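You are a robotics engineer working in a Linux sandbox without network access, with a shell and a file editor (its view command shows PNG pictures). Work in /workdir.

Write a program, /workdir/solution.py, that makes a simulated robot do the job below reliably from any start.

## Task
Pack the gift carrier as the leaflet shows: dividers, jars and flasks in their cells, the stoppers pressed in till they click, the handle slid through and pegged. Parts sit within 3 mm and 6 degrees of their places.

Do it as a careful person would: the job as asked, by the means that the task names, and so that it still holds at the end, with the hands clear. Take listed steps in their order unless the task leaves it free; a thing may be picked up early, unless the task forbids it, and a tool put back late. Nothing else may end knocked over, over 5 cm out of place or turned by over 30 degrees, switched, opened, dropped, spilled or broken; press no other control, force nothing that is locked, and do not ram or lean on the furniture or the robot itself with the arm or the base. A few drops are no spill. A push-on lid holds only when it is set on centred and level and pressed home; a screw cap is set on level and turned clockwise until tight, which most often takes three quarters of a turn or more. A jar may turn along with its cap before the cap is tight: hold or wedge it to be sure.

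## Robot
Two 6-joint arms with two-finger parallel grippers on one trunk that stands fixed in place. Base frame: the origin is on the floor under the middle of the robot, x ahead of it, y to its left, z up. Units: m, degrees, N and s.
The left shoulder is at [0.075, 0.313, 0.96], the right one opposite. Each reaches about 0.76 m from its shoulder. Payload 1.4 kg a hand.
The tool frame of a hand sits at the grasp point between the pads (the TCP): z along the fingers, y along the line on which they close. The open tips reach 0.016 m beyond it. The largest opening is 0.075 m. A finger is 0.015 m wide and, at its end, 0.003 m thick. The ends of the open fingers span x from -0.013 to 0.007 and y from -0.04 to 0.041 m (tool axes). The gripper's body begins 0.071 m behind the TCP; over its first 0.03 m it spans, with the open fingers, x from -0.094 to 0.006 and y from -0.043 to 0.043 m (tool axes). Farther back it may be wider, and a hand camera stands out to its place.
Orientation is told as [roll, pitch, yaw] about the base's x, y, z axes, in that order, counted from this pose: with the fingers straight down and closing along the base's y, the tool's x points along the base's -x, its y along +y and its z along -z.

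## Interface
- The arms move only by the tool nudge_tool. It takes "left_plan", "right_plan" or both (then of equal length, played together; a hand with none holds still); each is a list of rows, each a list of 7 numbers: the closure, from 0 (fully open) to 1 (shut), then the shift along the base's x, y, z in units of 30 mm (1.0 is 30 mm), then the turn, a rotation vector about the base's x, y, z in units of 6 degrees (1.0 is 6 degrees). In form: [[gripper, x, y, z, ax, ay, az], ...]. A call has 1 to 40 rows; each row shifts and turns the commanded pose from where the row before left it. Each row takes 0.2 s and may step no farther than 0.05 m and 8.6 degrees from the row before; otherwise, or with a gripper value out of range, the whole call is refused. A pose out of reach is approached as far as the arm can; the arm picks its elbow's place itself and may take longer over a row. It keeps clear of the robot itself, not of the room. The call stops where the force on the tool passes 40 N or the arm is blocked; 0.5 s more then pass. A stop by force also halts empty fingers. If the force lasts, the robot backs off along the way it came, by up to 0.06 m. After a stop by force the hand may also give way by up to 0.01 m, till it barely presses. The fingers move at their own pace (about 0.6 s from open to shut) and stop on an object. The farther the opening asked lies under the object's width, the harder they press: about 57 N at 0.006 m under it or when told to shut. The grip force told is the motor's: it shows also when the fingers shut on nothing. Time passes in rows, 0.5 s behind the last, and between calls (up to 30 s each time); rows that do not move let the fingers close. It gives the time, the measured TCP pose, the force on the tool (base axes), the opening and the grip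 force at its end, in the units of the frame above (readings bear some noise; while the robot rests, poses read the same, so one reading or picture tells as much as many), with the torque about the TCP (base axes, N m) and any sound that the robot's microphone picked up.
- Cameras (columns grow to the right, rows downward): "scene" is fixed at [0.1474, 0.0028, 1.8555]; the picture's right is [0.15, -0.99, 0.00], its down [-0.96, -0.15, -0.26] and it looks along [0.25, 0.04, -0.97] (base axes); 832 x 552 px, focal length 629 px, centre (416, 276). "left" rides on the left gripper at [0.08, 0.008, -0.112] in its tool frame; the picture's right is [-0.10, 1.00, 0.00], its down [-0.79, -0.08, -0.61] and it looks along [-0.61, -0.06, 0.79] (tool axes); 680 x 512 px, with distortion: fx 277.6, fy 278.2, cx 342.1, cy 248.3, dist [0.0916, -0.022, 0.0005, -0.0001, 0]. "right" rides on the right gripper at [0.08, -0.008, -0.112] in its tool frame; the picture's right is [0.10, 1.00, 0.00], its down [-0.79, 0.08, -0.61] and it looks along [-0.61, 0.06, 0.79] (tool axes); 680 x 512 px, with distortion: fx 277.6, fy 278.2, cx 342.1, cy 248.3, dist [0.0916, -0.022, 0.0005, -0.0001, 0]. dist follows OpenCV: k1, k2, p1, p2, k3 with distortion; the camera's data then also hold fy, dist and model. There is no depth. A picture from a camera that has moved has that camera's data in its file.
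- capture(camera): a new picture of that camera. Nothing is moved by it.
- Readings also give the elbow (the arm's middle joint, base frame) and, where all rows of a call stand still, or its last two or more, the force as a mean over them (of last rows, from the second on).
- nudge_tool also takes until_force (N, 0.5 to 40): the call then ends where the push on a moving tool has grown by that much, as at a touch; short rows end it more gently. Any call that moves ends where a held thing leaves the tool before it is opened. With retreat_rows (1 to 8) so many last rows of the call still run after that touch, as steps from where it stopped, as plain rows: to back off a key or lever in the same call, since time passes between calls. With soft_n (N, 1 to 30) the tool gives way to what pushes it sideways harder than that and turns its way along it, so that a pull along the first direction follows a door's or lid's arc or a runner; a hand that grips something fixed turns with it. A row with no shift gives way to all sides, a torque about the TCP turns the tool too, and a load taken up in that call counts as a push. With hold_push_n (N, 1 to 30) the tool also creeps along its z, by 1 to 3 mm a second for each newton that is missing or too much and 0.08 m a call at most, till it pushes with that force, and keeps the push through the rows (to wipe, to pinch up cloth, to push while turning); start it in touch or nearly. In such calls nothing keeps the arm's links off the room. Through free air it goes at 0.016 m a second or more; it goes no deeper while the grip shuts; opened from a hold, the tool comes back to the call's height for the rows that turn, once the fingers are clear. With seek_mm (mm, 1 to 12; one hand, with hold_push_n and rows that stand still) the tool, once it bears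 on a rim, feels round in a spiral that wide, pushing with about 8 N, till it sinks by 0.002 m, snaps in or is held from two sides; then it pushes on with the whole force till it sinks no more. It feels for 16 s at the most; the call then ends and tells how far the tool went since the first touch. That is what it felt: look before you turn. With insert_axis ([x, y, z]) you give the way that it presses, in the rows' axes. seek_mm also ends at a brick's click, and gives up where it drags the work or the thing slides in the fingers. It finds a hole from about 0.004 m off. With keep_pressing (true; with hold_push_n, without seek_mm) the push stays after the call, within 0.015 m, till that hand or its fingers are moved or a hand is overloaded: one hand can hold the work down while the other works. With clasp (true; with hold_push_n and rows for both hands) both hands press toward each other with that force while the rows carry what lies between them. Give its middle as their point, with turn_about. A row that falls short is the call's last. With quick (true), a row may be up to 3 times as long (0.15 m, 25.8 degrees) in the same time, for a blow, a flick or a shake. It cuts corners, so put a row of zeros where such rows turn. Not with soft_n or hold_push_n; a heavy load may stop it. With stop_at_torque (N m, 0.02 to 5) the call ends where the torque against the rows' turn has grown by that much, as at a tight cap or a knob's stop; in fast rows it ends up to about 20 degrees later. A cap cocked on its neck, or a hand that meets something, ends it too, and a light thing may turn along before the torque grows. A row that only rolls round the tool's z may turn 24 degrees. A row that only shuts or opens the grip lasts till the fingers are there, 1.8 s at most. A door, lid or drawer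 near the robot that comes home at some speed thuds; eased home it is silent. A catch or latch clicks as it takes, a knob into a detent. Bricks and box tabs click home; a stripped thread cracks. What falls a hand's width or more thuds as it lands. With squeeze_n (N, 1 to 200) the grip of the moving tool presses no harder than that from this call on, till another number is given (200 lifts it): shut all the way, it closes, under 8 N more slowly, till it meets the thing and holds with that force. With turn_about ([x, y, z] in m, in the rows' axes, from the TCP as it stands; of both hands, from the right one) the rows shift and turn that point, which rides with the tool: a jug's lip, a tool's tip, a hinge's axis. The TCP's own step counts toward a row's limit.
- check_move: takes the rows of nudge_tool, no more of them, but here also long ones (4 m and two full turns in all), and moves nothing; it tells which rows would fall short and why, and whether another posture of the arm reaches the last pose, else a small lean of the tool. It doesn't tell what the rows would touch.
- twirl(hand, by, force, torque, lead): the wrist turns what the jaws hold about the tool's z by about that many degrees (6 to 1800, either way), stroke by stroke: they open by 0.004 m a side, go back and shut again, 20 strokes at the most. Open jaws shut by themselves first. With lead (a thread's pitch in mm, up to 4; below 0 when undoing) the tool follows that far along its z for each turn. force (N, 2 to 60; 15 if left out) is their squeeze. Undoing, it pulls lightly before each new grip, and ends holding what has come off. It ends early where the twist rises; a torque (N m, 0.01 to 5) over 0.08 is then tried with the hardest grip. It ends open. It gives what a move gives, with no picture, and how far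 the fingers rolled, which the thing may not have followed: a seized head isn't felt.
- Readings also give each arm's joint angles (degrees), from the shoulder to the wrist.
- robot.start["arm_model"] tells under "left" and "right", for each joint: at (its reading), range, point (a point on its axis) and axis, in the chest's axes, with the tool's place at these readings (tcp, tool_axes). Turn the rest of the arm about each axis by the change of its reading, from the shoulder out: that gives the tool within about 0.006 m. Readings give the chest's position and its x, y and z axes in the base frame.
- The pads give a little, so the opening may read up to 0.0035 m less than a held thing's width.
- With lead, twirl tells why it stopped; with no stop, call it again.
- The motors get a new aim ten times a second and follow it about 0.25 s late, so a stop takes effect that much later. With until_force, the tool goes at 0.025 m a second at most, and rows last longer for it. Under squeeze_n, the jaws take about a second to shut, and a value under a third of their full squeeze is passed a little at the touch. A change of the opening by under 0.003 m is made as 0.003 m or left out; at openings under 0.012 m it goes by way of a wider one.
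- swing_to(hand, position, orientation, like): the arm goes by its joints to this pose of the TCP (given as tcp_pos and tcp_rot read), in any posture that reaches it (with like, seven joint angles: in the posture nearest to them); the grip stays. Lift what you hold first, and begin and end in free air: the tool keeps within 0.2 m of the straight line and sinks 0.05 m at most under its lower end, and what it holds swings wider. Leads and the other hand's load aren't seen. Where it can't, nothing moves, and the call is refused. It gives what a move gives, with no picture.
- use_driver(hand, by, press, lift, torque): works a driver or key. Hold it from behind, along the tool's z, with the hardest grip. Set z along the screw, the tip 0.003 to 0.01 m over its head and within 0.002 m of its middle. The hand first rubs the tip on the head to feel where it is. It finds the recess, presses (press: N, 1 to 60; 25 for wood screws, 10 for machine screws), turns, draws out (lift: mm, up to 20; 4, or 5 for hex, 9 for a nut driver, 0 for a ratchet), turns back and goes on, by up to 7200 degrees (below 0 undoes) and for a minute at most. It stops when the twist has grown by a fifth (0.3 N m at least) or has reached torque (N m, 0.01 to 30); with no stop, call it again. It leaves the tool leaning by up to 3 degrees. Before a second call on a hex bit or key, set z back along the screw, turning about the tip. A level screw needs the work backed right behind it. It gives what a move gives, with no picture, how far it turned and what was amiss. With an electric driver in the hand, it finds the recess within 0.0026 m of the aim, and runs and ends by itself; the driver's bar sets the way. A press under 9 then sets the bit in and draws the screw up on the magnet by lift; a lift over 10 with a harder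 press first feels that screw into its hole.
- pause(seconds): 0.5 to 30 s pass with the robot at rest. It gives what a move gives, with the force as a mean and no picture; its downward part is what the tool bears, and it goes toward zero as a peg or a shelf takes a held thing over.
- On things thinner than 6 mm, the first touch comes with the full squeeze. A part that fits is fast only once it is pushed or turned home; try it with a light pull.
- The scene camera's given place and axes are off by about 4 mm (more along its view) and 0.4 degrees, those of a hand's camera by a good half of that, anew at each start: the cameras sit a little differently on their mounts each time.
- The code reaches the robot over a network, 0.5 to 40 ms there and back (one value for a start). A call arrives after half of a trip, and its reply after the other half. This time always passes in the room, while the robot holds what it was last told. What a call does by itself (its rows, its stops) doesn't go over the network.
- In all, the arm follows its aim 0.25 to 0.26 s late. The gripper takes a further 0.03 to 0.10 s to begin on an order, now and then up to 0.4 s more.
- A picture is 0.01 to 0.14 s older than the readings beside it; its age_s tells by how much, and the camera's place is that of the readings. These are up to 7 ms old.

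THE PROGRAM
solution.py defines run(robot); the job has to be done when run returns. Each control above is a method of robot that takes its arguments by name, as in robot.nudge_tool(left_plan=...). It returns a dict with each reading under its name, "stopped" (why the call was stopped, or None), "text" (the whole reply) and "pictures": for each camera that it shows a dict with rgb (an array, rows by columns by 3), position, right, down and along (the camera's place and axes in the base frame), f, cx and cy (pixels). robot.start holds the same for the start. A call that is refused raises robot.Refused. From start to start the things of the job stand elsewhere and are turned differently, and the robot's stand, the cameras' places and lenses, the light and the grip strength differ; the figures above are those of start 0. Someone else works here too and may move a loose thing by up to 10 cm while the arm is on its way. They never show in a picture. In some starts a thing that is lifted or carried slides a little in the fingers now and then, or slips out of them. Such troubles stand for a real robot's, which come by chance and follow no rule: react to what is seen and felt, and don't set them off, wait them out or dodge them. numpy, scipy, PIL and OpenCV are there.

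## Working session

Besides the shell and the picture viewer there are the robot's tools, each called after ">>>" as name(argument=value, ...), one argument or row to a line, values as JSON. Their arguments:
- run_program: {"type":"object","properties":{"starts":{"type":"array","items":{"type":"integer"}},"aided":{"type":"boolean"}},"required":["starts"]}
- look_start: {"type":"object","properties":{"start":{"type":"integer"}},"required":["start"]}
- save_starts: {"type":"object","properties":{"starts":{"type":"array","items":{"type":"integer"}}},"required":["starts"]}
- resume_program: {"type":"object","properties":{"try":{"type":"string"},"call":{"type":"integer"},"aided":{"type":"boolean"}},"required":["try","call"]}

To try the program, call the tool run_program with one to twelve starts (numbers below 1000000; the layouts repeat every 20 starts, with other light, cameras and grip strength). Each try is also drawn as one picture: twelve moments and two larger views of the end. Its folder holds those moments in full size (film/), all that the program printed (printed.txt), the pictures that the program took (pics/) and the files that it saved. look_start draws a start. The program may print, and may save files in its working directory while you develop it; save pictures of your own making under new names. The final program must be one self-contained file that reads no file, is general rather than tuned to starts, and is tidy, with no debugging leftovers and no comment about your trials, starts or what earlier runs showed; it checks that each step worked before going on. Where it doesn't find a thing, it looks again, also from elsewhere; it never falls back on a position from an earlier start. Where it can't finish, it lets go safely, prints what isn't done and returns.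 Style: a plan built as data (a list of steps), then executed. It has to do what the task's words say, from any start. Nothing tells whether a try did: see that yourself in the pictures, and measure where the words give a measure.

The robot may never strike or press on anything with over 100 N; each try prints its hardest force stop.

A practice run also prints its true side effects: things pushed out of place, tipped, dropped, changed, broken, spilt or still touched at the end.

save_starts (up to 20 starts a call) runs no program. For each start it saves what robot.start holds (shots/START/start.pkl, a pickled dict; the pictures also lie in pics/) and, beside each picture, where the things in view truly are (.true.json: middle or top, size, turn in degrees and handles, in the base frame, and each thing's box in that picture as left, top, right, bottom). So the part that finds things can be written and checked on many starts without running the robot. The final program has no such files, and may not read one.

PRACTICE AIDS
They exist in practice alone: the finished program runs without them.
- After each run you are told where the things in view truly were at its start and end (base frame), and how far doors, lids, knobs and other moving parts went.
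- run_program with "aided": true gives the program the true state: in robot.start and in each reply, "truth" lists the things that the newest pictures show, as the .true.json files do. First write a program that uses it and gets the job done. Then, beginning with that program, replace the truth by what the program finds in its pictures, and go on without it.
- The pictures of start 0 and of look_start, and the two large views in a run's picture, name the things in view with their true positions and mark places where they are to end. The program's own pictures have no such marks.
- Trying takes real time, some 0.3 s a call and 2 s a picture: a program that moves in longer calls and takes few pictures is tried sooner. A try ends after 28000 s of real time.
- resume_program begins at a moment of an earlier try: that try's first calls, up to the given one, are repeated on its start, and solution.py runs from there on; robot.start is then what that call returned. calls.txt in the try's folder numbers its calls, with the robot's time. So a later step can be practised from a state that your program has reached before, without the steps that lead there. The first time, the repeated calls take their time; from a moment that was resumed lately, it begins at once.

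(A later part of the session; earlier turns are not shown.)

```bash
cd /workdir; head -c 9000 runs/025_start1/dev.txt
```

```text
   0 STEP -2 finding the parts
  50 done -2 t 99 real 137 
  50 STEP -1 drawing the carrier ne
  50  pick carrier left at 487.2 43.2 846.2 up 1.00 grip -64.5 -67.6 46.0 lean -0 tilt 0 cost 0.3 play 7.5
  52    fit carrier l 0.77 n404 d 0.4 0.6 -0.2 -0.2 0.2 -0.0 
  58    creep l 1.0/3 0.4/2 0.4/0 0.7/1 0.9/-0 0.5/0 lead -0.1 -1.0 -3.3 F -1.4 -0.1 2.1
  59    opening 7.7 53.6
  64    fit carrier ls 0.63 n693 d 1.5 0.5 0.1 -0.0 0.0 0.0 
  64 done -1 t 144 real 161 
  64 STEP 0 the long divider at 0 
  64  pick long divider right at 596.9 -248.4 797.7 up 1.00 grip -49.9 0.0 50.0 lean -7 tilt 12 cost 2.8 play 7.5
  67    fit long divider r 0.65 n111 d -11.6 0.9 -0.1 0.0 -1.6 0.0 err -9.2 3.1 -0.5 tilt 2/0 BAD
  73    creep r 2.0/2 2.6/3 0.4/1 0.5/1 1.0/1 0.5/1 lead 0.2 1.8 -3.2 F -0.4 0.3 2.7
  75 TROUBLE Lost the fingers missed the long divider pick<take<fetch
Trying again: the fingers missed the long divider
  78 NOT done 0 t 168 real 177 
  78 STEP -2 finding the parts
 125    fit carrier lrllrsrl 0.64 n4615 d 0.1 1.1 -0.2 0.1 0.1 0.0 
 125    fit long divider rrlsrrrr 0.68 n1233 d 15.7 -0.9 4.2 -0.2 0.8 -0.2 err 3.3 0.1 3.9 tilt 1/7 BAD
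 125    fit short divider rrlsrrlr 0.68 n873 d -4.4 -1.1 -1.2 0.0 -0.2 -0.5 err 0.5 -0.5 -1.3 tilt 2/7
 125    fit short divider rlrrsrlr 0.68 n937 d 0.7 -0.8 -0.6 -0.0 0.1 -0.3 err 2.1 -0.5 -0.8 tilt 0/0
 125    fit handle rrrrrlsr 0.69 n1865 d 0.8 -0.7 -0.7 0.1 0.0 -0.1 err 2.2 0.0 -0.6 tilt 0/0
 125    fit ajvar jar llllrlll 0.62 n1364 d -0.4 0.1 0.1 -0.0 0.1 -0.0 err -0.6 1.5 0.3 tilt 0/0
 125    fit plum butter jar llllllls 0.67 n1426 d -0.7 0.8 -0.3 -0.1 -0.1 -0.0 err -1.5 2.9 0.2 tilt 1/0
 125    fit apricot jar llllllsr 0.62 n1346 d -0.3 -0.3 -0.1 0.2 0.2 0.0 err -0.8 1.2 0.4 tilt 0/0
 125    fit flask lllllrsl 0.55 n1446 d -0.5 -0.4 0.3 -0.2 -0.2 0.0 err -0.7 1.5 0.4 tilt 0/0
 125    fit flask lllllls 0.52 n1156 d -0.1 0.1 -0.2 0.0 -0.2 -0.0 err -0.6 1.9 0.2 tilt 1/0
 125    fit flask lllllsrl 0.53 n1248 d -0.5 -0.7 0.0 -0.1 0.1 -0.0 err -1.0 1.2 0.6 tilt 0/0
 125    fit peg rrrrrrrr 0.80 n458 d 0.9 -0.8 0.3 -0.4 -0.5 0.0 err 2.6 -0.9 0.5 tilt 2/0
 125    fit peg rrrrrrsl 0.62 n753 d 2.5 1.0 0.6 -1.3 -0.4 0.2 err 1.8 0.2 0.6 tilt 89/90
 125    fit stopper lllllrls 0.78 n756 d -0.3 -0.4 -0.5 -0.3 0.2 -0.0 err -0.4 0.4 0.4 tilt 179/180
 125    fit stopper llllllll 0.70 n582 d -0.2 -0.1 -0.7 0.3 1.1 -0.1 err -0.8 0.8 0.2 tilt 4/4
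 125    fit stopper llllllsr 0.74 n583 d -0.6 0.5 -0.4 -0.6 -0.4 0.0 err -2.0 1.8 1.2 tilt 2/0
 125 done -2 t 260 real 245 
 125 STEP 0 the long divider at 0 
 125  pick long divider right at 601.0 -248.4 801.7 up 1.00 grip -13.2 0.0 53.9 lean -14 tilt 17 cost 3.0 play 7.5
 127    fit long divider r 0.00 n0 d 0.0 0.0 0.0 0.0 0.0 0.0 err 3.3 0.1 3.9 tilt 1/7 BAD
 127 TROUBLE Lost the long divider is not where it was best_fit<locate<pick<take<fetch
Trying again: the long divider is not where it was
 128 NOT done 0 t 271 real 250 
 128 STEP -2 finding the parts
 175    fit carrier rlllrsrl 0.63 n4672 d -0.1 0.1 -0.2 0.1 -0.0 -0.0 
 175    fit long divider rrrrlrsr 0.68 n1304 d 0.3 0.2 -1.1 -0.0 0.1 -0.1 err 3.8 0.2 2.9 tilt 1/7 BAD
 175    fit short divider rrlrrrrs 0.72 n850 d 0.1 0.3 -0.8 0.0 -0.2 -0.1 err 0.7 -0.3 -2.0 tilt 2/7
 175    fit short divider rrrrslrl 0.72 n961 d -0.5 0.2 0.0 -0.1 0.3 -0.3 err 1.7 -0.4 -0.7 tilt 1/0
 175    fit handle rrrrrslr 0.68 n1927 d -0.5 0.3 1.1 -0.1 -0.0 0.1 err 1.8 0.3 0.7 tilt 0/0
 175    fit ajvar jar llllrlls 0.64 n1421 d -0.2 0.0 0.2 -0.1 0.1 -0.0 err -0.7 1.4 0.6 tilt 0/0
 175    fit plum butter jar llllllls 0.67 n1397 d 0.2 -0.1 -0.1 -0.1 -0.1 -0.0 err -1.1 2.8 0.2 tilt 1/0
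 175    fit apricot jar llllllsl 0.60 n1242 d -0.1 0.3 0.4 -0.2 -0.0 0.0 err -0.7 1.4 0.9 tilt 0/0
 175    fit flask llrlllsl 0.52 n1394 d -0.2 -0.3 0.2 -0.1 -0.1 0.0 err -0.8 1.1 0.8 tilt 0/0
 175    fit flask lllllslr 0.54 n1261 d -0.5 -0.1 -0.2 -0.0 -0.0 -0.0 err -0.9 1.7 0.1 tilt 1/0
 175    fit flask llllslrl 0.53 n1276 d -0.3 0.4 -0.4 -0.1 0.1 -0.0 err -1.1 1.5 0.4 tilt 0/0
 175    fit peg rrrrrrlr 0.72 n482 d -0.6 0.1 0.0 -0.3 0.2 -0.0 err 2.1 -0.9 0.7 tilt 3/0
 175    fit peg rrrrrslr 0.64 n721 d -0.4 -0.1 0.0 -0.8 -0.3 -1.6 err 1.6 0.1 0.8 tilt 88/90
 175    fit stopper llllllls 0.74 n764 d -0.4 -0.1 -0.6 -0.4 0.3 -0.0 err -0.7 0.3 -0.0 tilt 178/180
 175    fit stopper llllllll 0.66 n585 d -0.2 0.3 -0.4 -0.1 0.3 -0.0 err -0.8 1.0 -0.1 tilt 4/4
 175    fit stopper lllllsrl 0.75 n579 d 0.0 0.0 -0.1 0.0 0.3 -0.0 err -1.9 1.8 1.3 tilt 2/0
 175 done -2 t 363 real 319 
 175 STEP 0 the long divider at 0 
 175  pick long divider right at 601.3 -248.2 800.6 up 1.00 grip -49.9 0.0 50.0 lean -7 tilt 12 cost 3.0 play 7.5
 177    fit long divider r 0.00 n0 d 0.0 0.0 0.0 0.0 0.0 0.0 err 3.8 0.2 2.9 tilt 1/7 BAD
 177 TROUBLE Lost the long divider is not where it was best_fit<locate<pick<take<fetch
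Trying again: the long divider is not where it was
 178 NOT done 0 t 374 real 324 
 178 STEP -2 finding the parts
 225    fit carrier lrrlllsl 0.63 n4567 d -0.3 -0.2 0.5 -0.1 0.1 0.0 
 225    fit long divider rlrrrsrr 0.67 n1257 d 0.1 -0.9 -0.5 -0.2 0.0 -0.1 err 4.2 -0.5 1.9 tilt 1/7 BAD
 225    fit short divider rlrrsrrr 0.72 n861 d 0.4 -1.2 0.4 -0.1 -0.3 -0.1 err 1.4 -1.2 -2.1 tilt 2/7
 225    fit short divider rrlrsrrl 0.71 n973 d 0.3 -1.0 0.3 -0.1 0.2 0.2 err 2.3 -1.2 -0.9 tilt 1/0
 225    fit handle rrrrrlsl 0.68 n2002 d 0.1 -1.1 -0.0 -0.1 0.0 -0.0 err 2.2 -0.7 0.1 tilt 0/0
 225    fit ajvar jar lllllrls 0.66 n1412 d 0.4 -0.3 -0.4 0.0 -0.1 0.0 err -0.0 1.3 -0.3 tilt 0/0
 225    fit plum butter jar llllllls 0.67 n1356 d 0.0 -0.1 0.0 0.0 -0.1 -0.0 err -0.8 2.9 -0.3 tilt 1/0
 225    fit apricot jar llllllsl 0.60 n1245 d 0.1 -0.1 -0.4 0.1 0.0 -0.0 err -0.3 1.5 -0.1 tilt 0/0
 225    fit flask llllslrl 0.50 n1326 d 0.0 -0.2 -0.4 -0.1 0.0 0.0 err -0.4 1.1 -0.1 tilt 0/0
 225    fit flask llllllsl 0.53 n1214 d 0.6 -0.3 0.2 0.1 -0.1 0.0 err -0.0 1.6 -0.2 tilt 1/0
 225    fit flask llllslrl 0.53 n1184 d 0.5 -0.4 -0.1 0.3 0.2 -0.0 err -0.3 1.4 -0.3 tilt 0/0
 225    fit peg rrrrrrrr 0.77 n464 d 0.5 -0.7 0.1 -0.8 0.0 -0.0 err 2.9 -1.3 0.3 tilt 3/0
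 225    fit peg rrrrrslr 0.64 n728 d 0.0 -0.7 0.7 -0.7 -0.2 0.3 err 2.0 -0.4 1.0 tilt 87/90
 225    fit stopper llllrlll 0.68 n760 d -0.1 -0.3 0.1 -0.3 0.6 -0.0 err -0.5 0.2 -0.4 tilt 178/180
 225    fit stopper llllllll 0.69 n549 d -0.0 -0.3 0.3 -0.3 0.3 0.0 err -0.5 0.9 -0.4 tilt 5/4
 225    fit stopper lllllsl 0.78 n465 d 0.1 -0.0 0.4 0.4 -0.4 0.0 err -1.4 2.0 1.2 tilt 2/0
 225 done -2 t 466 real 389 
 225 STEP 0 the long divider at 0 
 225  pick long divider right at 601.4 -249.1 800.1 up 1.00 grip -0.4 0.0 54.0 lean -7 tilt 13 cost 2.9 play 7.5
 227    fit long divider r 0.60 n101 d -14.3 1.3 -0.9 -0.1 0.3 0.0 err -10.1 0.8 0.9 tilt 1/7 BAD
 233    creep r 1.3/-2 0.6/2 0.9/1 0.5/0 0.9/1 0.7/0 lead -0.5 -1.0 -2.5 F -0.8 0.6 2.1
 235 TROUBLE Lost the fingers missed the long divider pick<take<fetch
Trying again: the fingers missed the long divider
 238 NOT done 0 t 488 real 400 
 238 STEP -2 finding the parts
 285    fit carrier rllrlrsl 0.65 n4441 d 1.1 0.5 -0.4 -0.0 -0.0 0.2 
 285    fit long divider rlrsrrrr 0.65 n1368 d 13.4 -0.8 1.0 -0.0 2.2 0.3 err 2.2 -0.5 2.3 tilt 2/7
 285    fit short divider rrrlsrrr 0.72 n857 d -0.1 0.2 -0.4 -0.0 -0.1 0.1 err 0.3 -1.5 -2.1 tilt 2/7
 285    fit short divider rrrlrsrr 0.72 n887 d 0.2 0.1 -0.6 -0.0 -0.2 0.2 err 1.5 -1.6 -1.1 tilt 1/0
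 285    fit handle rrrrsrlr 0.71 n1948 d 0.2 0.5 -0.5 0.1 -0.0 -0.0 err 1.4 -0.7 0.0 tilt 0/0
 285    fit ajvar jar llllrlrl 0.67 n1411 d -0.2 -0.2 -0.3 0.1 -0.1 0.0 err -1.3 0.6 -0.2 tilt 0/0
 285    fit plum butter jar llllllsr 0.69 n1390 d 0.3 -0.2 -0.6 0.2 -0.0 0.0 err -1.6 2.2 -0.6 tilt 1/0
 285    fit apricot jar lllllrsl 0.60 n1189 d -0.1 -0.1 -0.4 0.1 0.2 0.0 err -1.5 0.8 -0.0 tilt 0/0
 285    fit flask llrlllsr 0.51 n1410 d 0.3 0.2 0.0 -0.0 0.1 -0.0 err -1.2 0.9 0.2 tilt 0/0
 285    fit flask llllllsr 0.53 n1295 d 0.0 -0.1 0.0 0.1 -0.0 0.0 err -1.1 1.0 0.2 tilt 1/0
 285    fit flask lllslrlr 0.53 n1255 d -0.3 -0.0 0.5 -0.0 -0.1 0.0 err -1.6 0.8 0.6 tilt 0/0
 285    fit peg rrrrrrrr 0.73 n480 d -0.4 -0.0 0.2 0.4 -0.2 0.0 err 1.5 -1.9 0.9 tilt 3/0
 285    fit peg rrrrrrrs 0.63 n727 d 0.4 0.2 -0.2 -0.6 -0.2 0.6 err 1.3 -0.7 1.1 tilt 86/90
 285    fit stopper lllrlrll 0.76 n732 d 0.5 0.7 0.2 0.5 -0.5 0.0 err -1.0 0.3 0.1 tilt 178/180
 285    fit stopper llllllrl 0.69 n573 d 0.1 -0.2 0.0 0.3 -0.7 0.0 err -1.4 0.2 0.0 tilt 4/4
 285    fit stopper llllllsr 0.77 n598 d 0.4 -0.4 -1.2 -0.2 -0.5 0.0 err -2.2 1.1 0.3 tilt 2/0
 285 done -2 t 581 real 464 
 285 STEP 0 the long divider at 0 
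 285  pick long divider right at 600.5 -248.6 800.2 up 1.00 grip -51.2 0.0 53.9 lean -14 tilt 19 cost 3.6 play 7.5
 287    fit long divider r 0.59 n172 d 3.5 2.7 0.6 0.1 0.2 0.1 err 5.7 2.3 2.9 tilt 2/7 BAD
 293    creep r 2.2/2 0.7/1 1.3/1 0.2/-0 0.3/-0 0.3/0 lead -1.1 2.5 -1.8 F -3.9 -1.1 2.0
 294    opening 2.2 52.4
 299    fit carrier rl 0.64 n823 d -12.2 1.0 -0.3 -0.1 -0.1
```

```bash
cd /workdir; cat src/e_parts.py; cat src/j_find.py
```

```text
# ---------------------------------------------------------------- the things of the job
# Each has its origin in the middle of its underside as it stands in the carrier, and x along its length.

def carrier_shape():
    solids = [box((-104, 104), (-71.5, 71.5), (0, 5))]
    edges = [prism(oblong((-96.3, 96.3), (-63.7, 63.7)), 2, (5, 5), hollow=True, sides=False)[4:]]
    for s in (1, -1):
        end, side = (s * 104.2, s * 96.3), (s * 71.5, s * 63.7)
        solids += [box((-104, 104), side, (0, 49.2)), box(end, (-71.5, 71.5), (0, 49.2)), box(end, (-20, 20), (0, 140.3)),
                   box(end, (-20, 20), (159.7, 172)), box(end, (7.8, 20), (140, 160)), box(end, (-20, -7.8), (140, 160))]
        edges += [prism(oblong((-104.2, 104.2), (0, 49.2)), 1, side),
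                  prism(mirrored([(63.7, 0), (63.7, 49.2), (20, 49.2), (20, 172.1)]), 0, end),
                  prism(oblong((-7.8, 7.8), (140.3, 159.7)), 0, end, hollow=True)]
    return Shape(solids, edges, spacing=5)


def divider_shape(half_outline):
    length = max(x for x, _ in half_outline)
    return Shape([box((-length, length), (-1.5, 1.5), (0, 56))], [prism(mirrored(half_outline), 1, (-1.5, 1.5))], spacing=4)


def handle_shape():
    edges = [block((-128, 128), (-7, 7), (0, 18)), hole(3.6, -116, 0, 18), hole(3.6, 116, 0, 18)]
    for s in (1, -1):
        edges.append(prism(oblong((-4, 4), (3, 15)), 0, (s * 134, s * 134), sides=False)[(4 if s > 0 else 0):][:4])
        edges.append([[(s * 128, y * 7, 9 + z * 9), (s * 134, y * 4, 9 + z * 6), (s, 2 * y, 0), (s, 0, 2 * z)]
                      for y in (1, -1) for z in (1, -1)])
    return Shape([box((-128, 128), (-7, 7), (0, 18)), box((-134, 134), (-4, 4), (3, 15))], edges, spacing=4)


def board_shape(width, depth, fittings, holes):
    blocks = [((-width / 2, width / 2), (-depth / 2, depth / 2), (-10, -0.5))] + fittings
    return Shape([box(*b) for b in blocks], [block(*b) for b in blocks] + [hole(*h) for h in holes], spacing=8)


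CARRIER = carrier_shape()
LONG_DIVIDER = divider_shape([(90.5, 0), (95.5, 5), (95.5, 56), (36.5, 56), (34.4, 51), (34.4, 28),
                              (30.6, 28), (30.6, 51), (28.5, 56)])
SHORT_DIVIDER = divider_shape([(1.9, 28), (1.9, 5), (4, 0), (58, 0), (63, 5), (63, 53.5), (60.5, 56)])
HANDLE = handle_shape()
JAR = Shape([drum(28, 0, 74), drum(23, 74, 96)], rims=[(22.9, 95.7, 1), (22.9, 83, -1), (24, 3, -1)],
            flanks=[((22.9, 83), (22.9, 95)), ((25.5, 5), (25.5, 66)), ((25.5, 69), (20.9, 77)), ((27.9, 8), (27.9, 66))],
            opaque=[drum(24.8, 4, 68), drum(19.5, 68, 83), drum(22.6, 83.3, 95.4)])
FLASK, STOPPERED_FLASK = (
    Shape([drum(28, 0, 58), drum(23, 58, 68), drum(17.5, 68, 78), drum(12.3, 78, 115)],
          rims=[(12.9, 75.6, 1), (24, 2, -1), *rims],
          flanks=[((24.6, 5), (24.6, 52)), ((23.5, 55), (13, 75)), ((27.9, 8), (27.9, 54)), ((26.2, 58), (14.1, 79)),
                  ((11.8, 84), (12.5, 112)), *flanks],
          opaque=[drum(24, 3, 53), drum(18, 53, 64), drum(12, 64, 75), *opaque])
    for rims, flanks, opaque in (([(12, 115, 1)], [((8.1, 101), (8.1, 113))], []),
                                 ([(12.3, 130.1, 1), (12.2, 117, -1)] * 3, [((12.3, 117.5), (12.3, 130))] * 3, [drum(12.3, 117, 130.2)])))
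STOPPER = Shape([drum(12.3, 13, 27), drum(7.3, 0, 13)], rims=[(12.3, 26.2, 1), (12.2, 13.1, -1), (6.7, 0.3, -1)],
                flanks=[((12.3, 13.5), (12.3, 26)), ((7.3, 2), (7.3, 13))], spacing=2,
                opaque=[drum(12.3, 13, 26.3), drum(7, 0, 13)])
PEG = Shape([drum(6.9, 24, 40), drum(3, 0, 24)], rims=[(6.8, 39.6, 1), (6.5, 24.2, -1), (1.8, 0.3, -1)],
            flanks=[((6.9, 25), (6.9, 39)), ((3.05, 5), (3.05, 24)), ((2, 0.5), (3.05, 4.5))], spacing=1.5,
            opaque=[drum(6.9, 24, 40), drum(3, 4, 24)])
GLASS_BOARD = board_shape(270, 270, [((-110, 110), (-115, -85), (0, 13.7))], [(8.1, x, -100, 13.7) for x in (-88, 0, 88)])
CARD_BOARD = board_shape(
    280, 270,
    [((-x, x), (y + s * 2.2, y + s * 7.8), (0, 11.7)) for x, y in ((80, 110), (55, 60), (55, 12)) for s in (1, -1)]
    + [((x - 5, x + 5), (-60, -20), (0, 8)) for x in (-80, 80)] + [((-70, 70), (-115, -85), (0, 26))],
    [(3.6, x, -100, 26) for x in (-35, 35)])


def resting(height=0.0, tilt=0.0, roll=0.0):
    """The pose of a thing at rest, seen from the ground under it; in millimetres and degrees."""
    return pose(turn(EY * tilt * DEG) @ turn(EX * roll * DEG), EZ * height * MM)


def grips(width, places, leans, depths=(0,), cost=0.0):
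    """Ways to hold a thing: the tool's pose in the thing's frame, the width between the pads and a cost.

    The pads close along the thing's y on one of the `places`, which lies `depths` millimetres beyond the tool's
    origin, and the fingers lean by one of the `leans` from pointing down. Later depths cost more.
    """
    return [(pose(turn(EY * lean * DEG) @ DOWN, np.array(place) * MM) @ pose(p=np.array([-0.5, 0, -depth]) * MM),
             width * MM, cost + 0.3 * rank)
            for place in places for lean in leans for rank, depth in enumerate(depths)]


class Kind:
    """A sort of thing, with its poses at rest and the ways to hold it.

    `mark` is the part of it that has the colour `tint`: a hue in degrees and a lightness in relation to the boards,
    each followed by its spread. A match of its outline is beyond doubt from the score `sure` on.
    """

    def __init__(self, name, shape, tint, rests, holds, mark=None, sure=0.58, filled=False):
        self.name, self.shape, self.tint, self.rests, self.filled = name, shape, tint, rests, filled
        self.mark, self.sure = mark or shape.solids, sure
        self.patch = Solids(self.mark.poses, 0.7 * self.mark.halves, self.mark.round).skins(6 * MM)[0]
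        self.round = bool(shape.solids.round.all())
        self.skin = np.concatenate(shape.solids.skins(9 * MM))
        self.middle = (self.skin.min(axis=0) + self.skin.max(axis=0)) / 2
        self.radius = norm(self.skin - self.middle).max()
        self.centre = self.mark.poses[0, :3, 3]
        self.core = self.middle + 0.7 * (self.skin - self.middle)
        spins = turn(np.arange(0, 360, 12 if self.round else 180)[:, None] * EZ * DEG)
        if shape is HANDLE:
            spins = np.r_[spins, spins @ turn(np.pi * EX)]
        self.twins = pose(spins, self.middle - spins @ self.middle if shape is HANDLE else np.zeros(3))
        self.stopovers = rests[:2 if filled else 1] + [resting(12.3, 90), resting(20.8, 110)] * (shape is STOPPER)
        self.grips, self.widths, self.costs = (np.array(column) for column in zip(*holds))


def end_to_end(length):
    """Ways to hold a small round thing by both its ends."""
    across = pose(turn(EX * 90 * DEG), EZ * length / 2 * MM)
    return [(across @ grip, *rest) for grip, *rest in grips(length, up(0), [0], (10, 12.5), cost=1)]


def up(*heights):
    return [(0, 0, height) for height in heights]


def along(places, y, z):
    return [(s * x, y, z) for x in places for s in ((1, -1) if x else (1,))]


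def jar_kind(name, tint):
    holds = (grips(46, up(90), range(-84, 85, 7), (3, 5, 7)) + grips(56, up(40, 52), range(-133, 134, 14), cost=1))
    return Kind(name, JAR, tint, [resting(), resting(28, 90)], holds, drum(23, 83, 96), 0.48, True)


GREEN, WOOD, CARD = (140, 25, 0.75, 0.6), (70, 9, 0.9, 0.5), (65.5, 3.5, 0.75, 0.15)
KINDS = {kind.name: kind for kind in [
    Kind("carrier", CARRIER, WOOD, [resting()], grips(7.8, along((0, 65), -67.6, 46), range(-20, 21, 10)),
         box((-104, 104), (-71.5, 71.5), (0, 20))),
    Kind("long divider", LONG_DIVIDER, CARD, [resting(), resting(1.5, roll=90)],
         grips(3, along((0, 12, 50), 0, 47), range(-42, 43, 7), (3, 7))),
    Kind("short divider", SHORT_DIVIDER, CARD, [resting(), resting(1.5, roll=90)],
         grips(3, along((18, 28, 38), 0, 47), range(-42, 43, 7), (3, 7))),
    Kind("handle", HANDLE, (58, 3.5, 0.75, 0.2), [resting(), resting(8), resting(7, roll=90), resting(15, roll=90)],
         grips(14, along((118,), 0, 9), range(-56, 57, 7), (5, 8)) + grips(14, along((0, 40), 0, 9), range(-45, 46, 15), (8,))),
    jar_kind("ajvar jar", (42, 6, 0.8, 0.3)),
    jar_kind("plum butter jar", (-22, 20, 0.7, 0.4)),
    jar_kind("apricot jar", (59.5, 3.5, 1.11, 0.09)),
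    Kind("flask", FLASK, (76, 10, 0.73, 0.1), [resting(), resting(28, 91)],
         grips(24, up(100), range(-84, 85, 7), (0, 6)) + grips(56, up(36, 48), range(-133, 134, 14), cost=1),
         drum(25, 10, 60), 0.48, True),
    Kind("peg", PEG, (45, 6, 0.73, 0.25), [resting(6.9, 90), resting(), resting(40, 180)],
         grips(13.8, up(32.5), range(-175, 176, 7), (9, 11, 13)) + end_to_end(40), drum(6.9, 24, 40)),
    Kind("stopper", STOPPER, (57, 6, 0.58, 0.22), [resting(), resting(6.5, 67), resting(27, 180), resting(12.3, 90)],
         grips(24.6, up(20.5), range(-175, 176, 7), (9, 11.5)) + end_to_end(27), drum(12.3, 13, 27), 0.55)]}
CONTENTS = {"short divider": 2, "flask": 3, "peg": 2, "stopper": 3}
BERTHS = {"long divider": [(1, 0, 110, 0)], "short divider": [(1, 0, 60, 0), (1, 0, 12, 0)],
          "stopper": [(0, x, -100, 0.5) for x in (-88, 0, 88)], "peg": [(1, x, -100, 2) for x in (-35, 35)]}


class Thing:
    """A thing on the table. Once packed, it has the `step` that it fulfils and the `host` that it rides on."""

    def __init__(self, kind, T):
        self.kind, self.shape, self.T = kind, kind.shape, T
        self.step = self.host = None
        self.clicked, self.refits = False, 0
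        self.handicap = np.zeros((2, len(kind.grips)))

    @property
    def solids(self):
        return self.kind.shape.solids.at(self.T)

    @property
    def opaque(self):
        return self.kind.shape.opaque.at(self.T)

    @property
    def middle(self):
        return carry(self.T, self.kind.middle[None])[0]

    def twin_near(self, T):
        """Of the poses in which the thing looks the same as now, the one nearest to T."""
        if self.kind.round:
            return self.T @ pose(turn(EZ * heading(self.T[:3, :3].T @ T[:3, 0])))
        return min(self.T @ self.kind.twins, key=lambda twin: norm(step_to(twin, T)[3:]))


# ---------------------------------------------------------------- the hand

OPEN = 75 * MM
FINGER = np.array([(16, 6, -5, 2.5), (0, 6.7, -20, 4.6), (-13, 7.4, -32, 7), (-35, 8, -53, 15.5),
                   (-47, 8.6, -80, 20.5), (-55, 9, -86, 24), (-72, 10, -86, 24)])


def hand_solids(side):
    """The hand without its fingers: plate, plug, motor, and the camera on its rod."""
    y = 8 * SIDES[side]
    return (box((-94, 10), (-43, 43), (-86, -62)) + box((-94, -72), (-20, 20), (-108, -86)) + drum(29, -200, -86, x=-44)
            + box((-16, 75), (y - 4, y + 4), (-127, -119)) + box((72, 98), (y - 10, y + 10), (-134, -106)))


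def finger_pieces(opening):
    """Both fingers as convex sets of points; FINGER lists height, front, back and thickness."""
    rings = np.array([[(x, y, z) for x in (front, back) for y in (0, thick)] for z, front, back, thick in FINGER]) * MM
    pieces = [np.concatenate(np.linspace(a, b, 3)) for a, b in zip(rings, rings[1:])]
    return [(piece + EY * opening / 2) * [1, s, 1] for piece in pieces for s in (1, -1)]


def finger_balls():
    rows = []
    for z in (14, 10, 5, 0, -6, -13, -21, -30, -40, -50, -60):
        front, back, thick = (np.interp(-z, -FINGER[:, 0], FINGER[:, k]) for k in (1, 2, 3))
        count = int((front - back - thick) / max(0.8 * thick, 6)) + 2
        rows += [(x, thick / 2, z, thick / 2) for x in np.linspace(back + thick / 2, front - thick / 2, count)]
    return np.array(rows)


FINGER_BALLS = finger_balls()


def hand_balls(side):
    """Balls that fill the shut hand: middles, radii, and how they move as it opens.

    The farther from the tips, the more they allow for error.
    """
    y = 8 * SIDES[side]
    rows = np.array([*FINGER_BALLS, *FINGER_BALLS * [1, -1, 1, 1],
                     *[(x, s, -74, 13) for x in np.linspace(-83, -1, 6) for s in np.linspace(-32, 32, 5)],
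                     *[(x, s, z, 4) for x in (-91, 7) for s in (-40, 40) for z in (-66, -82)],
                     *[(-44, 0, z, 30) for z in range(-100, -190, -20)], (-83, -10, -98, 13), (-83, 10, -98, 13),
                     *[(x, y, -123, 5) for x in range(-8, 75, 11)], (85, y, -120, 15)])
    rows[:, 3] += 0.025 * norm(rows[:, :3] - [0, 0, 16])
    moving = np.arange(len(rows)) < 2 * len(FINGER_BALLS)
    return rows[:, :3] * MM, rows[:, 3] * MM, np.outer(np.sign(rows[:, 1]) * moving / 2, EY)


def finger_outline(opening):
    """The edges by which a hand's camera sees its own open fingers."""
    corners = np.array([(6.2, 0, 15.35), (6.2, 2.8, 15.35), (7.4, 6.85, -13.1), (8.5, 21.25, -50.6),
                        (-5.4, 0, 15.35), (-28.6, 0, -15.6)]) + EY * opening / 2 / MM
    edges = [[corners[a] * [1, s, 1], corners[b] * [1, s, 1], EX, EX] for a, b in ((0, 1), (1, 2), (2, 3), (4, 5)) for s in (1, -1)]
    return Shape([], [edges], spacing=1.2)


# ---------------------------------------------------------------- finding things

CELL = 3 * MM
CLUTTER_HEIGHT = 140
AREA = np.stack(np.meshgrid(np.arange(0.15, 0.78, CELL), np.arange(-0.72, 0.78, CELL), 0.0, indexing="ij"), -1)[:, :, 0]


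def cell_of(point):
    return tuple(np.clip(np.round((point[..., :2] - AREA[0, 0, :2]) / CELL).astype(int), 0, np.array(AREA.shape[:2]) - 1).T)


def likeness(view, pixels, tint):
    """How well the colour at the pixels suits a tint, from 0 to 1."""
    if "tones" not in view.cache:
        lightness, a, b = np.moveaxis(lab_image(view), -1, 0)
        hue = np.arctan2(b, a) / np.float32(DEG)
        wood = (np.abs(hue - WOOD[0]) < WOOD[1]) & (np.hypot(a, b) > 25) & (view.free > 0)
        cast, light = (np.median(hue[wood]) - WOOD[0], np.percentile(lightness[wood], 80)) if wood.sum() > 500 else (0, 62)
        view.cache["tones"] = np.dstack([hue - cast, (lightness + 16) / (light + 16)]).astype(np.float32)
    tones = sample(view.cache["tones"], np.round(pixels))
    return np.exp(-0.5 * (((tones[..., 0] - tint[0]) / tint[1]) ** 2 + ((tones[..., 1] - tint[2]) / tint[3]) ** 2))


def tint_map(views, tint, points):
    """How well the views agree that a tint is at each of the points; the nearer a view, the more it counts."""
    total, count = 0.0, 0.3
    for view in views:
        pixels = view.project(points)
        sight = view.T[:3, 3] - points
        weight = sample(view.free, np.round(pixels)) * np.maximum(sight[..., 2], 0) * view.focal[0] / 1000 / dot(sight, sight)
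        total, count = total + weight * likeness(view, pixels, tint), count + weight
    return np.float32(total / count)


def spots_of(mark, votes, yaws):
    """Where a mark that lies about the origin covers votes and has none round it: how well, the place and the yaw."""
    reach = int(norm(mark.halves).max() / CELL) + 6
    span = np.stack(np.meshgrid(*[np.arange(-reach, reach + 1) * CELL] * 2, 0.0, indexing="ij"), -1)[:, :, 0]
    found = []
    for yaw in yaws * DEG:
        gap = mark.gap(span @ turn(yaw * EZ))
        inside, around = gap < CELL / 2, (gap > CELL) & (gap < 5 * CELL)
        response = cv2.filter2D(votes, -1, np.float32(inside / inside.sum() - around / around.sum()))
        peaks = (response == cv2.dilate(response, np.ones((7, 7)))) & (response > 0.07)
        found += zip(response[peaks], AREA[peaks], itertools.repeat(yaw))
    return found


def find_board(shape, side, views, green):
    """A board is an oblong with the table's green all round it, on its own side of the robot."""
    found = spots_of(Solids(np.eye(4), shape.solids.halves[0], [False]), 1 - green, np.arange(-114, -65, 2))
    _, place, yaw = max((spot for spot in found if spot[1][1] * side > 0), key=lambda spot: spot[0])
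    T = pose(turn(yaw * EZ), place + BOARD * EZ)
    return fit(shape, T, views, freedom((4, 4, 8), (0.7, 0.7, 1.2)), reaches=(16, 10, 6, 3, 2), seeds=1200)


def best_views(kind, T, views, others, most):
    """The views that show most of a thing, and largest."""
    points = carry(T, kind.skin[::len(kind.skin) // 14])
    worth = np.array([in_sight(view, points, others).mean() * view.focal[0] / norm(view.T[:3, 3] - points.mean(axis=0))
                      for view in views])
    return [views[k] for k in np.argsort(-worth)[:most] if worth[k] > 0.2 * worth.max()]


def leeway(kind, T, shift, lift, tilt, yaw):
    """How a thing at rest may differ from pose T: in place, height, tilt and yaw, in millimetres and degrees."""
    ways = freedom((shift, shift, lift), (tilt, tilt, yaw))
    if kind.round:
        ways[3:] -= np.outer(T[:3, 2], T[:3, 2] @ ways[3:])
    ways[:3] += np.cross(T[:3, :3] @ kind.middle, ways[3:].T).T
    return ways


def has_tint(kind, T, views, others):
    """Whether the views show a kind's colour where its mark would be."""
    points = carry(T, kind.patch)
    weights, values = [], []
    for view in views:
        values.append(likeness(view, view.project(points[in_sight(view, points, others)]), kind.tint))
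        weights.append(np.full(len(values[-1]), view.focal[0] / norm(view.T[:3, 3] - T[:3, 3])))
    return np.concatenate(weights) @ (np.concatenate(values) - 0.24) > 0


def best_of(kind, poses, views, others):
    """The best match that is reached from some rough poses of one thing."""
    size, shape = kind.radius / MM, kind.shape
    views = best_views(kind, poses[0], views, others, 10)

    def merit(match):
        return match.score * (match.count > 15 * len(views))

    ways = min(2 + size / 8, 7), 1.5, 5 if kind.filled else 150 / size, 12 if kind.round else 3
    rough = [fit(shape, T, views[:5], leeway(kind, T, *ways), others, (14, 10, 6) if size > 30 else (8,)) for T in poses]
    best = max((fit(shape, match.T, views, leeway(kind, match.T, 2, 2, 200 / size, 200 / size), others, (5, 3, 2))
                for match in sorted(rough, key=merit)[-3:]), key=merit) if views else Match(poses[0])
    if not merit(best) or not has_tint(kind, best.T, views, others):
        return Match(best.T)
    for _ in range(3 * (best.score < kind.sure + 0.05)):
        best = max(best, fit(shape, best.T, views, leeway(kind, best.T, 3, 3, 8, 8), others, (12, 6, 3, 2), 1500), key=merit)
    return best


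class Table:
    """The table with its two boards and its clutter, and the things of the job on it."""

    def __init__(self, views, boards, points):
        self.boards, self.things, self.lost, self.berth = boards, [], [], np.zeros(2)
        self.fittings = GLASS_BOARD.solids.at(boards[0]) + CARD_BOARD.solids.at(boards[1])
        on_board = self.fittings.gap(AREA + (BOARD - 5 * MM) * EZ)
        self.ground = np.where(on_board < 0, BOARD, TABLE)
        green = tint_map(views, GREEN, AREA + TABLE * EZ) > 0.5
        first, last = np.argmax(green.mean(axis=1) > 0.2), np.argmax(green.mean(axis=0) > 0.2)
        top = (AREA[..., 0] > AREA[first, 0, 0]) & (AREA[..., 1] > AREA[0, last, 1])
        patches = cv2.morphologyEx(np.uint8(top & ~green & (on_board > 12 * MM)), cv2.MORPH_OPEN, np.ones((23, 23)))
        patches = cv2.connectedComponents(patches)[1]
        clutter = np.isin(patches, np.r_[patches[-1], patches[:, -1]]) & (patches > 0)
        self.edge = AREA[first, 0, 0]
        self.open = top & ~clutter & (AREA[..., 0] < max(T[0, 3] for T in boards) + 0.24)
        self.room = box((self.edge / MM, 2000), (AREA[0, last, 1] / MM, 2000), (0, TABLE / MM)) + self.fittings
        for column in range(0, AREA.shape[1] - 6, 7):
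            taken = clutter[:, column:column + 7].any(axis=1)
            if taken.any():
                x, y = AREA[np.argmax(taken), column, :2] / MM
                self.room += box((x, 1200), (y, y + 21), (TABLE / MM, TABLE / MM + CLUTTER_HEIGHT))
        tall = points[(points[:, 2] > TABLE + CLUTTER_HEIGHT * MM) & (points[:, 0] > boards[0][0, 3] + 0.15)] / MM
        if len(tall) > 10:
            low, high = np.percentile(tall, [3, 97], axis=0)
            self.room += box((low[0] - 15, 1200), (low[1] - 50, high[1] + 50), (TABLE / MM, high[2] + 60))
        self.open &= self.room.gap(AREA + (TABLE + 0.1) * EZ) > 0

    def others(self, *but):
        """All things but these and the small parts that ride on them."""
        return [thing for thing in self.things if thing not in but and not (thing.step and thing.step.on and thing.host in but)]

    def solids(self, *but):
        return sum((thing.solids for thing in self.others(*but)), Solids())

    def screens(self, *but):
        """What may stand in a camera's way."""
        return sum((thing.opaque for thing in self.things if (thing.host if thing.clicked else thing) not in but), self.fittings)

    def of(self, kind):
        return [thing for thing in self.things if thing.kind is kind]

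    @property
    def carrier(self):
        return next(iter(self.of(KINDS["carrier"])), None)

    def put(self, thing, T):
        """Notes a thing's new pose; what rides on it moves along."""
        for rider in self.things + self.lost:
            if rider.host is thing:
                self.put(rider, T @ inverse(thing.T) @ rider.T)
        thing.T = T

    def lose(self, thing):
        self.things.remove(thing)
        self.lost.append(thing)
        for rider in [rider for rider in self.things if rider.host is thing]:
            self.lose(rider)

    def regain(self, thing):
        self.lost.remove(thing)
        self.things.append(thing)
        for rider in [rider for rider in self.lost if rider.host is thing]:
            self.regain(rider)

    def found(self, kind, T):
        """Notes a find, which is the nearest of the lost things of its kind, or else a new one."""
        lost = [thing for thing in self.lost if thing.kind is kind and not thing.host]
        if not lost:
            return self.things.append(Thing(kind, T))
        thing = min(lost, key=lambda each: norm(each.T[:3, 3] - T[:3, 3]))
        self.put(thing, Thing(kind, T).twin_near(thing.T))
        return self.regain(thing)

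    def guesses(self, kind, views):
        """Groups of rough poses, one for each berth of a kind and each spot that the colours suggest, the best first."""
        for board, *place in BERTHS.get(kind.name, []):
            yield [self.boards[board] @ pose(p=np.array(place) * MM)]
        views, pieces = [copy.copy(view) for view in views], self.screens().skins(1)[len(self.fittings.poses):]
        for view in views:
            view.cover(view.pieces + pieces)
        found, allowed = [], self.open & (self.ground < BOARD) if kind.shape is CARRIER else self.open
        for rest in kind.rests:
            centre = carry(rest, kind.centre[None])[0]
            points = AREA + (self.ground + centre[2])[..., None] * EZ
            votes = tint_map(views, kind.tint, points)
            if centre[2] < 40 * MM:
                votes = np.where(self.ground < BOARD, 0.5 * votes + 0.5 * (1 - tint_map(views, GREEN, points)) ** 4, votes)
            yaws = np.arange(-180, 0, 4) if not kind.round else np.arange(0, 180, 45 if abs(rest[2, 2]) < 0.9 else 180)
            spots = [spot for spot in spots_of(kind.mark.at(moved(rest, -centre)), votes * allowed, yaws) if allowed[cell_of(spot[1])]]
            found += [(merit + (rank < 2), *spot) for rank, (merit, *spot) in enumerate(sorted(spots, key=lambda spot: -spot[0]))]
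        found.sort(key=lambda spot: -spot[0])
        while found:
            _, place, yaw = found[0]
            found = [spot for spot in found if norm(spot[1] - place) > kind.radius / 4 + 6 * MM
                     or not kind.round and abs(np.sin(spot[2] - yaw)) > 0.15]
            heights = {self.ground[cell_of(place[:2] + step)] for step in circle(15 * MM, 8)} if allowed is self.open else {TABLE}
            yield [pose(turn(each * EZ), place + height * EZ) @ moved(rest, -carry(rest, kind.centre[None])[0] * [1, 1, 0])
                   for height in sorted(heights) for rest in kind.rests
                   for each in (np.arange(12) * 30 * DEG if kind.round and abs(rest[2, 2]) < 0.9 else [yaw])]

    def fits_in(self, kind, T):
        """Whether a pose keeps clear of what is known, give or take a little."""
        gaps = self.solids().gap(carry(T, kind.core)), self.fittings.gap(carry(T, kind.patch))
        return min(np.percentile(gap, 25) for gap in gaps) > -0.5 * MM

    def search(self, kind, views, hints, patience):
        """Adds the things of a kind that are missing, as far as the views show them; they may be at the poses `hints`."""
        wanted, doubtful = CONTENTS.get(kind.name, 1), []
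        if len(self.of(kind)) == wanted:
            return
        groups = ([T for T in poses if self.fits_in(kind, T)] for poses in self.guesses(kind, views))
        for poses in itertools.chain(([T] for T in hints), itertools.islice(filter(None, groups), patience + 2 * wanted)):
            match = best_of(kind, poses, views, self.screens())
            if match.score < kind.sure:
                doubtful += [match] * bool(match.score > kind.sure - 0.1)
            elif self.fits_in(kind, match.T):
                self.found(kind, match.T)
            if len(self.of(kind)) == wanted:
                return
        for match in sorted(doubtful, key=lambda match: -match.score):
            if len(self.of(kind)) < wanted and self.fits_in(kind, match.T):
                self.found(kind, match.T)
```

```bash
cd /workdir; tail -c +9000 runs/025_start1/dev.txt | grep -v "fit .* [lrs]\{6,8\} " | head -c 7000; ls runs/025_start1 | head -60
```

```text
1 -5.0 
 299    fit long divider rl 0.82 n233 d -0.5 -1.2 -2.1 0.1 -0.1 -0.3 err 0.5 -0.3 -0.1 tilt 1/1
 305    creep r 3.5/2 0.4/-3 1.6/-1 0.9/-0 1.4/-1 1.7/-0 lead -2.2 2.3 0.3 F -5.8 -3.9 -1.4
 307    fit carrier rl 0.61 n802 d 1.5 -0.8 0.1 -0.0 -0.0 -0.2 
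 307    fit long divider rl 0.82 n184 d 0.0 0.0 0.1 0.2 0.3 -0.0 err 0.4 0.1 -0.1 tilt 1/1
 311    creep r 2.2/1 1.0/0 0.6/1 1.8/1 lead -0.1 2.1 -1.1 F 1.3 0.0 1.2
 314    fit carrier rl 0.60 n764 d 0.3 1.0 1.1 -0.0 -0.1 -0.1 
 314    fit long divider rl 0.82 n184 d -0.2 0.1 0.1 0.1 -0.2 0.2 err -0.2 -0.1 0.4 tilt 0/0
 326    creep r 0.3/-0 0.8/-1 0.3/0 0.2/0 0.8g0 0.2g-0 0.6g-1 0.6g1 0.8g-0 0.6g0 0.4g-0 0.9g0 lead -0.1 2.0 -1.0 F -0.2 -0.1 2.3
 330    fit carrier rl 0.53 n748 d 0.6 -0.8 0.0 -0.0 -0.0 -0.1 
 330    fit long divider rl 0.74 n275 d -1.3 -1.1 0.4 -0.3 3.3 -0.6 err -1.8 -0.3 -0.1 tilt 3/0
 331 done 0 t 642 real 517 mine 0.3 -1.9 0.4 | true 0.0 0.0 0.5 tilt 0
 331 STEP 1 the short divider at -
 331  pick short divider right at 499.8 -258.7 796.8 up 1.00 grip -28.2 0.0 50.0 lean -14 tilt 14 cost 0.6 play 7.5
 333    fit short divider r 0.82 n76 d 11.5 0.7 1.6 -0.3 -0.7 0.9 err -1.2 -1.3 -0.3 tilt 0/0
 339    creep r 2.3/1 1.4/2 0.6/0 0.9/-0 0.7/-0 0.7/1 lead -0.9 3.2 -1.0 F -0.6 -0.4 1.9
 340    opening 2.1 53.3
 345    fit carrier rl 0.59 n1121 d -1.7 1.3 -0.1 -0.0 -0.0 0.5 
 345    fit short divider rl 0.74 n131 d 3.2 0.6 -0.8 -0.3 -0.4 0.5 err -0.6 0.3 0.1 tilt 0/0
 359    creep r 3.6/-4 2.1/1 0.6/1 1.1/1 1.1g1 0.8g0 1.0g1 0.2g-0 0.4g-0 0.4g0 1.0g-0 0.5g-0 0.4g-0 0.8g0 lead 0.1 1.3 -1.4 F 1.1 -0.2 3.5
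 363    fit carrier rl 0.53 n880 d 0.1 -0.4 0.0 0.0 -0.0 0.6 
 363    fit short divider rl 0.81 n157 d -1.0 -0.2 0.7 0.2 0.4 0.4 err -0.7 -0.4 0.1 tilt 0/0
 364 done 1 t 687 real 559 mine -0.2 -0.8 0.7 | true -0.5 -0.6 0.5 tilt 0
 364 STEP 2 the short divider at 3
 364  pick short divider right at 543.6 -254.7 795.8 up 1.00 grip 27.8 0.0 50.0 lean -14 tilt 14 cost 0.7 play 7.5
 366    fit short divider r 0.75 n99 d 11.7 0.7 1.8 0.1 -2.4 0.1 err -4.5 -2.1 -1.1 tilt 5/3 BAD
 370    creep r 3.3/1 1.0/2 3.3/5 1.4/10 lead -4.4 4.6 -7.3 F -5.1 -1.1 17.1
 370 TROUBLE Blocked the right hand is held up creep<pick<take<fetch
Trying again: the right hand is held up
 373 NOT done 2 t 703 real 570 
 373 STEP -2 finding the parts
 422 done -2 t 800 real 643 
 422 STEP 2 the short divider at 3
 422  pick short divider right at 563.8 -251.8 800.1 up 1.00 grip -37.9 0.0 50.0 lean -7 tilt 10 cost 1.5 play 7.5
 424    fit short divider r 0.63 n148 d -8.1 -4.2 -0.1 -0.6 -0.0 -0.1 err -4.5 -4.3 2.2 tilt 2/7 BAD
 428    creep r 2.6/-5 0.7/1 1.4/3 1.8/7 lead -1.0 0.4 -2.4 F 3.4 0.8 11.8
 428 TROUBLE Blocked the right hand is held up creep<pick<take<fetch
Trying again: the right hand is held up
 431 NOT done 2 t 818 real 653 
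calls.txt
ck125.pkl
ck128.pkl
ck175.pkl
ck178.pkl
ck225.pkl
ck238.pkl
ck285.pkl
ck331.pkl
ck364.pkl
ck373.pkl
ck422.pkl
ck431.pkl
ck50.pkl
ck64.pkl
ck78.pkl
dev.txt
film
film.png
log.pkl
ov_-1_50.jpg
ov_0_125.jpg
ov_0_175.jpg
ov_0_225.jpg
ov_0_285.jpg
ov_0_64.jpg
ov_1_331.jpg
ov_2_364.jpg
ov_2_422.jpg
pics
printed.txt
solution.py
tr127.pkl
tr177.pkl
tr235.pkl
tr370.pkl
tr428.pkl
tr75.pkl
```

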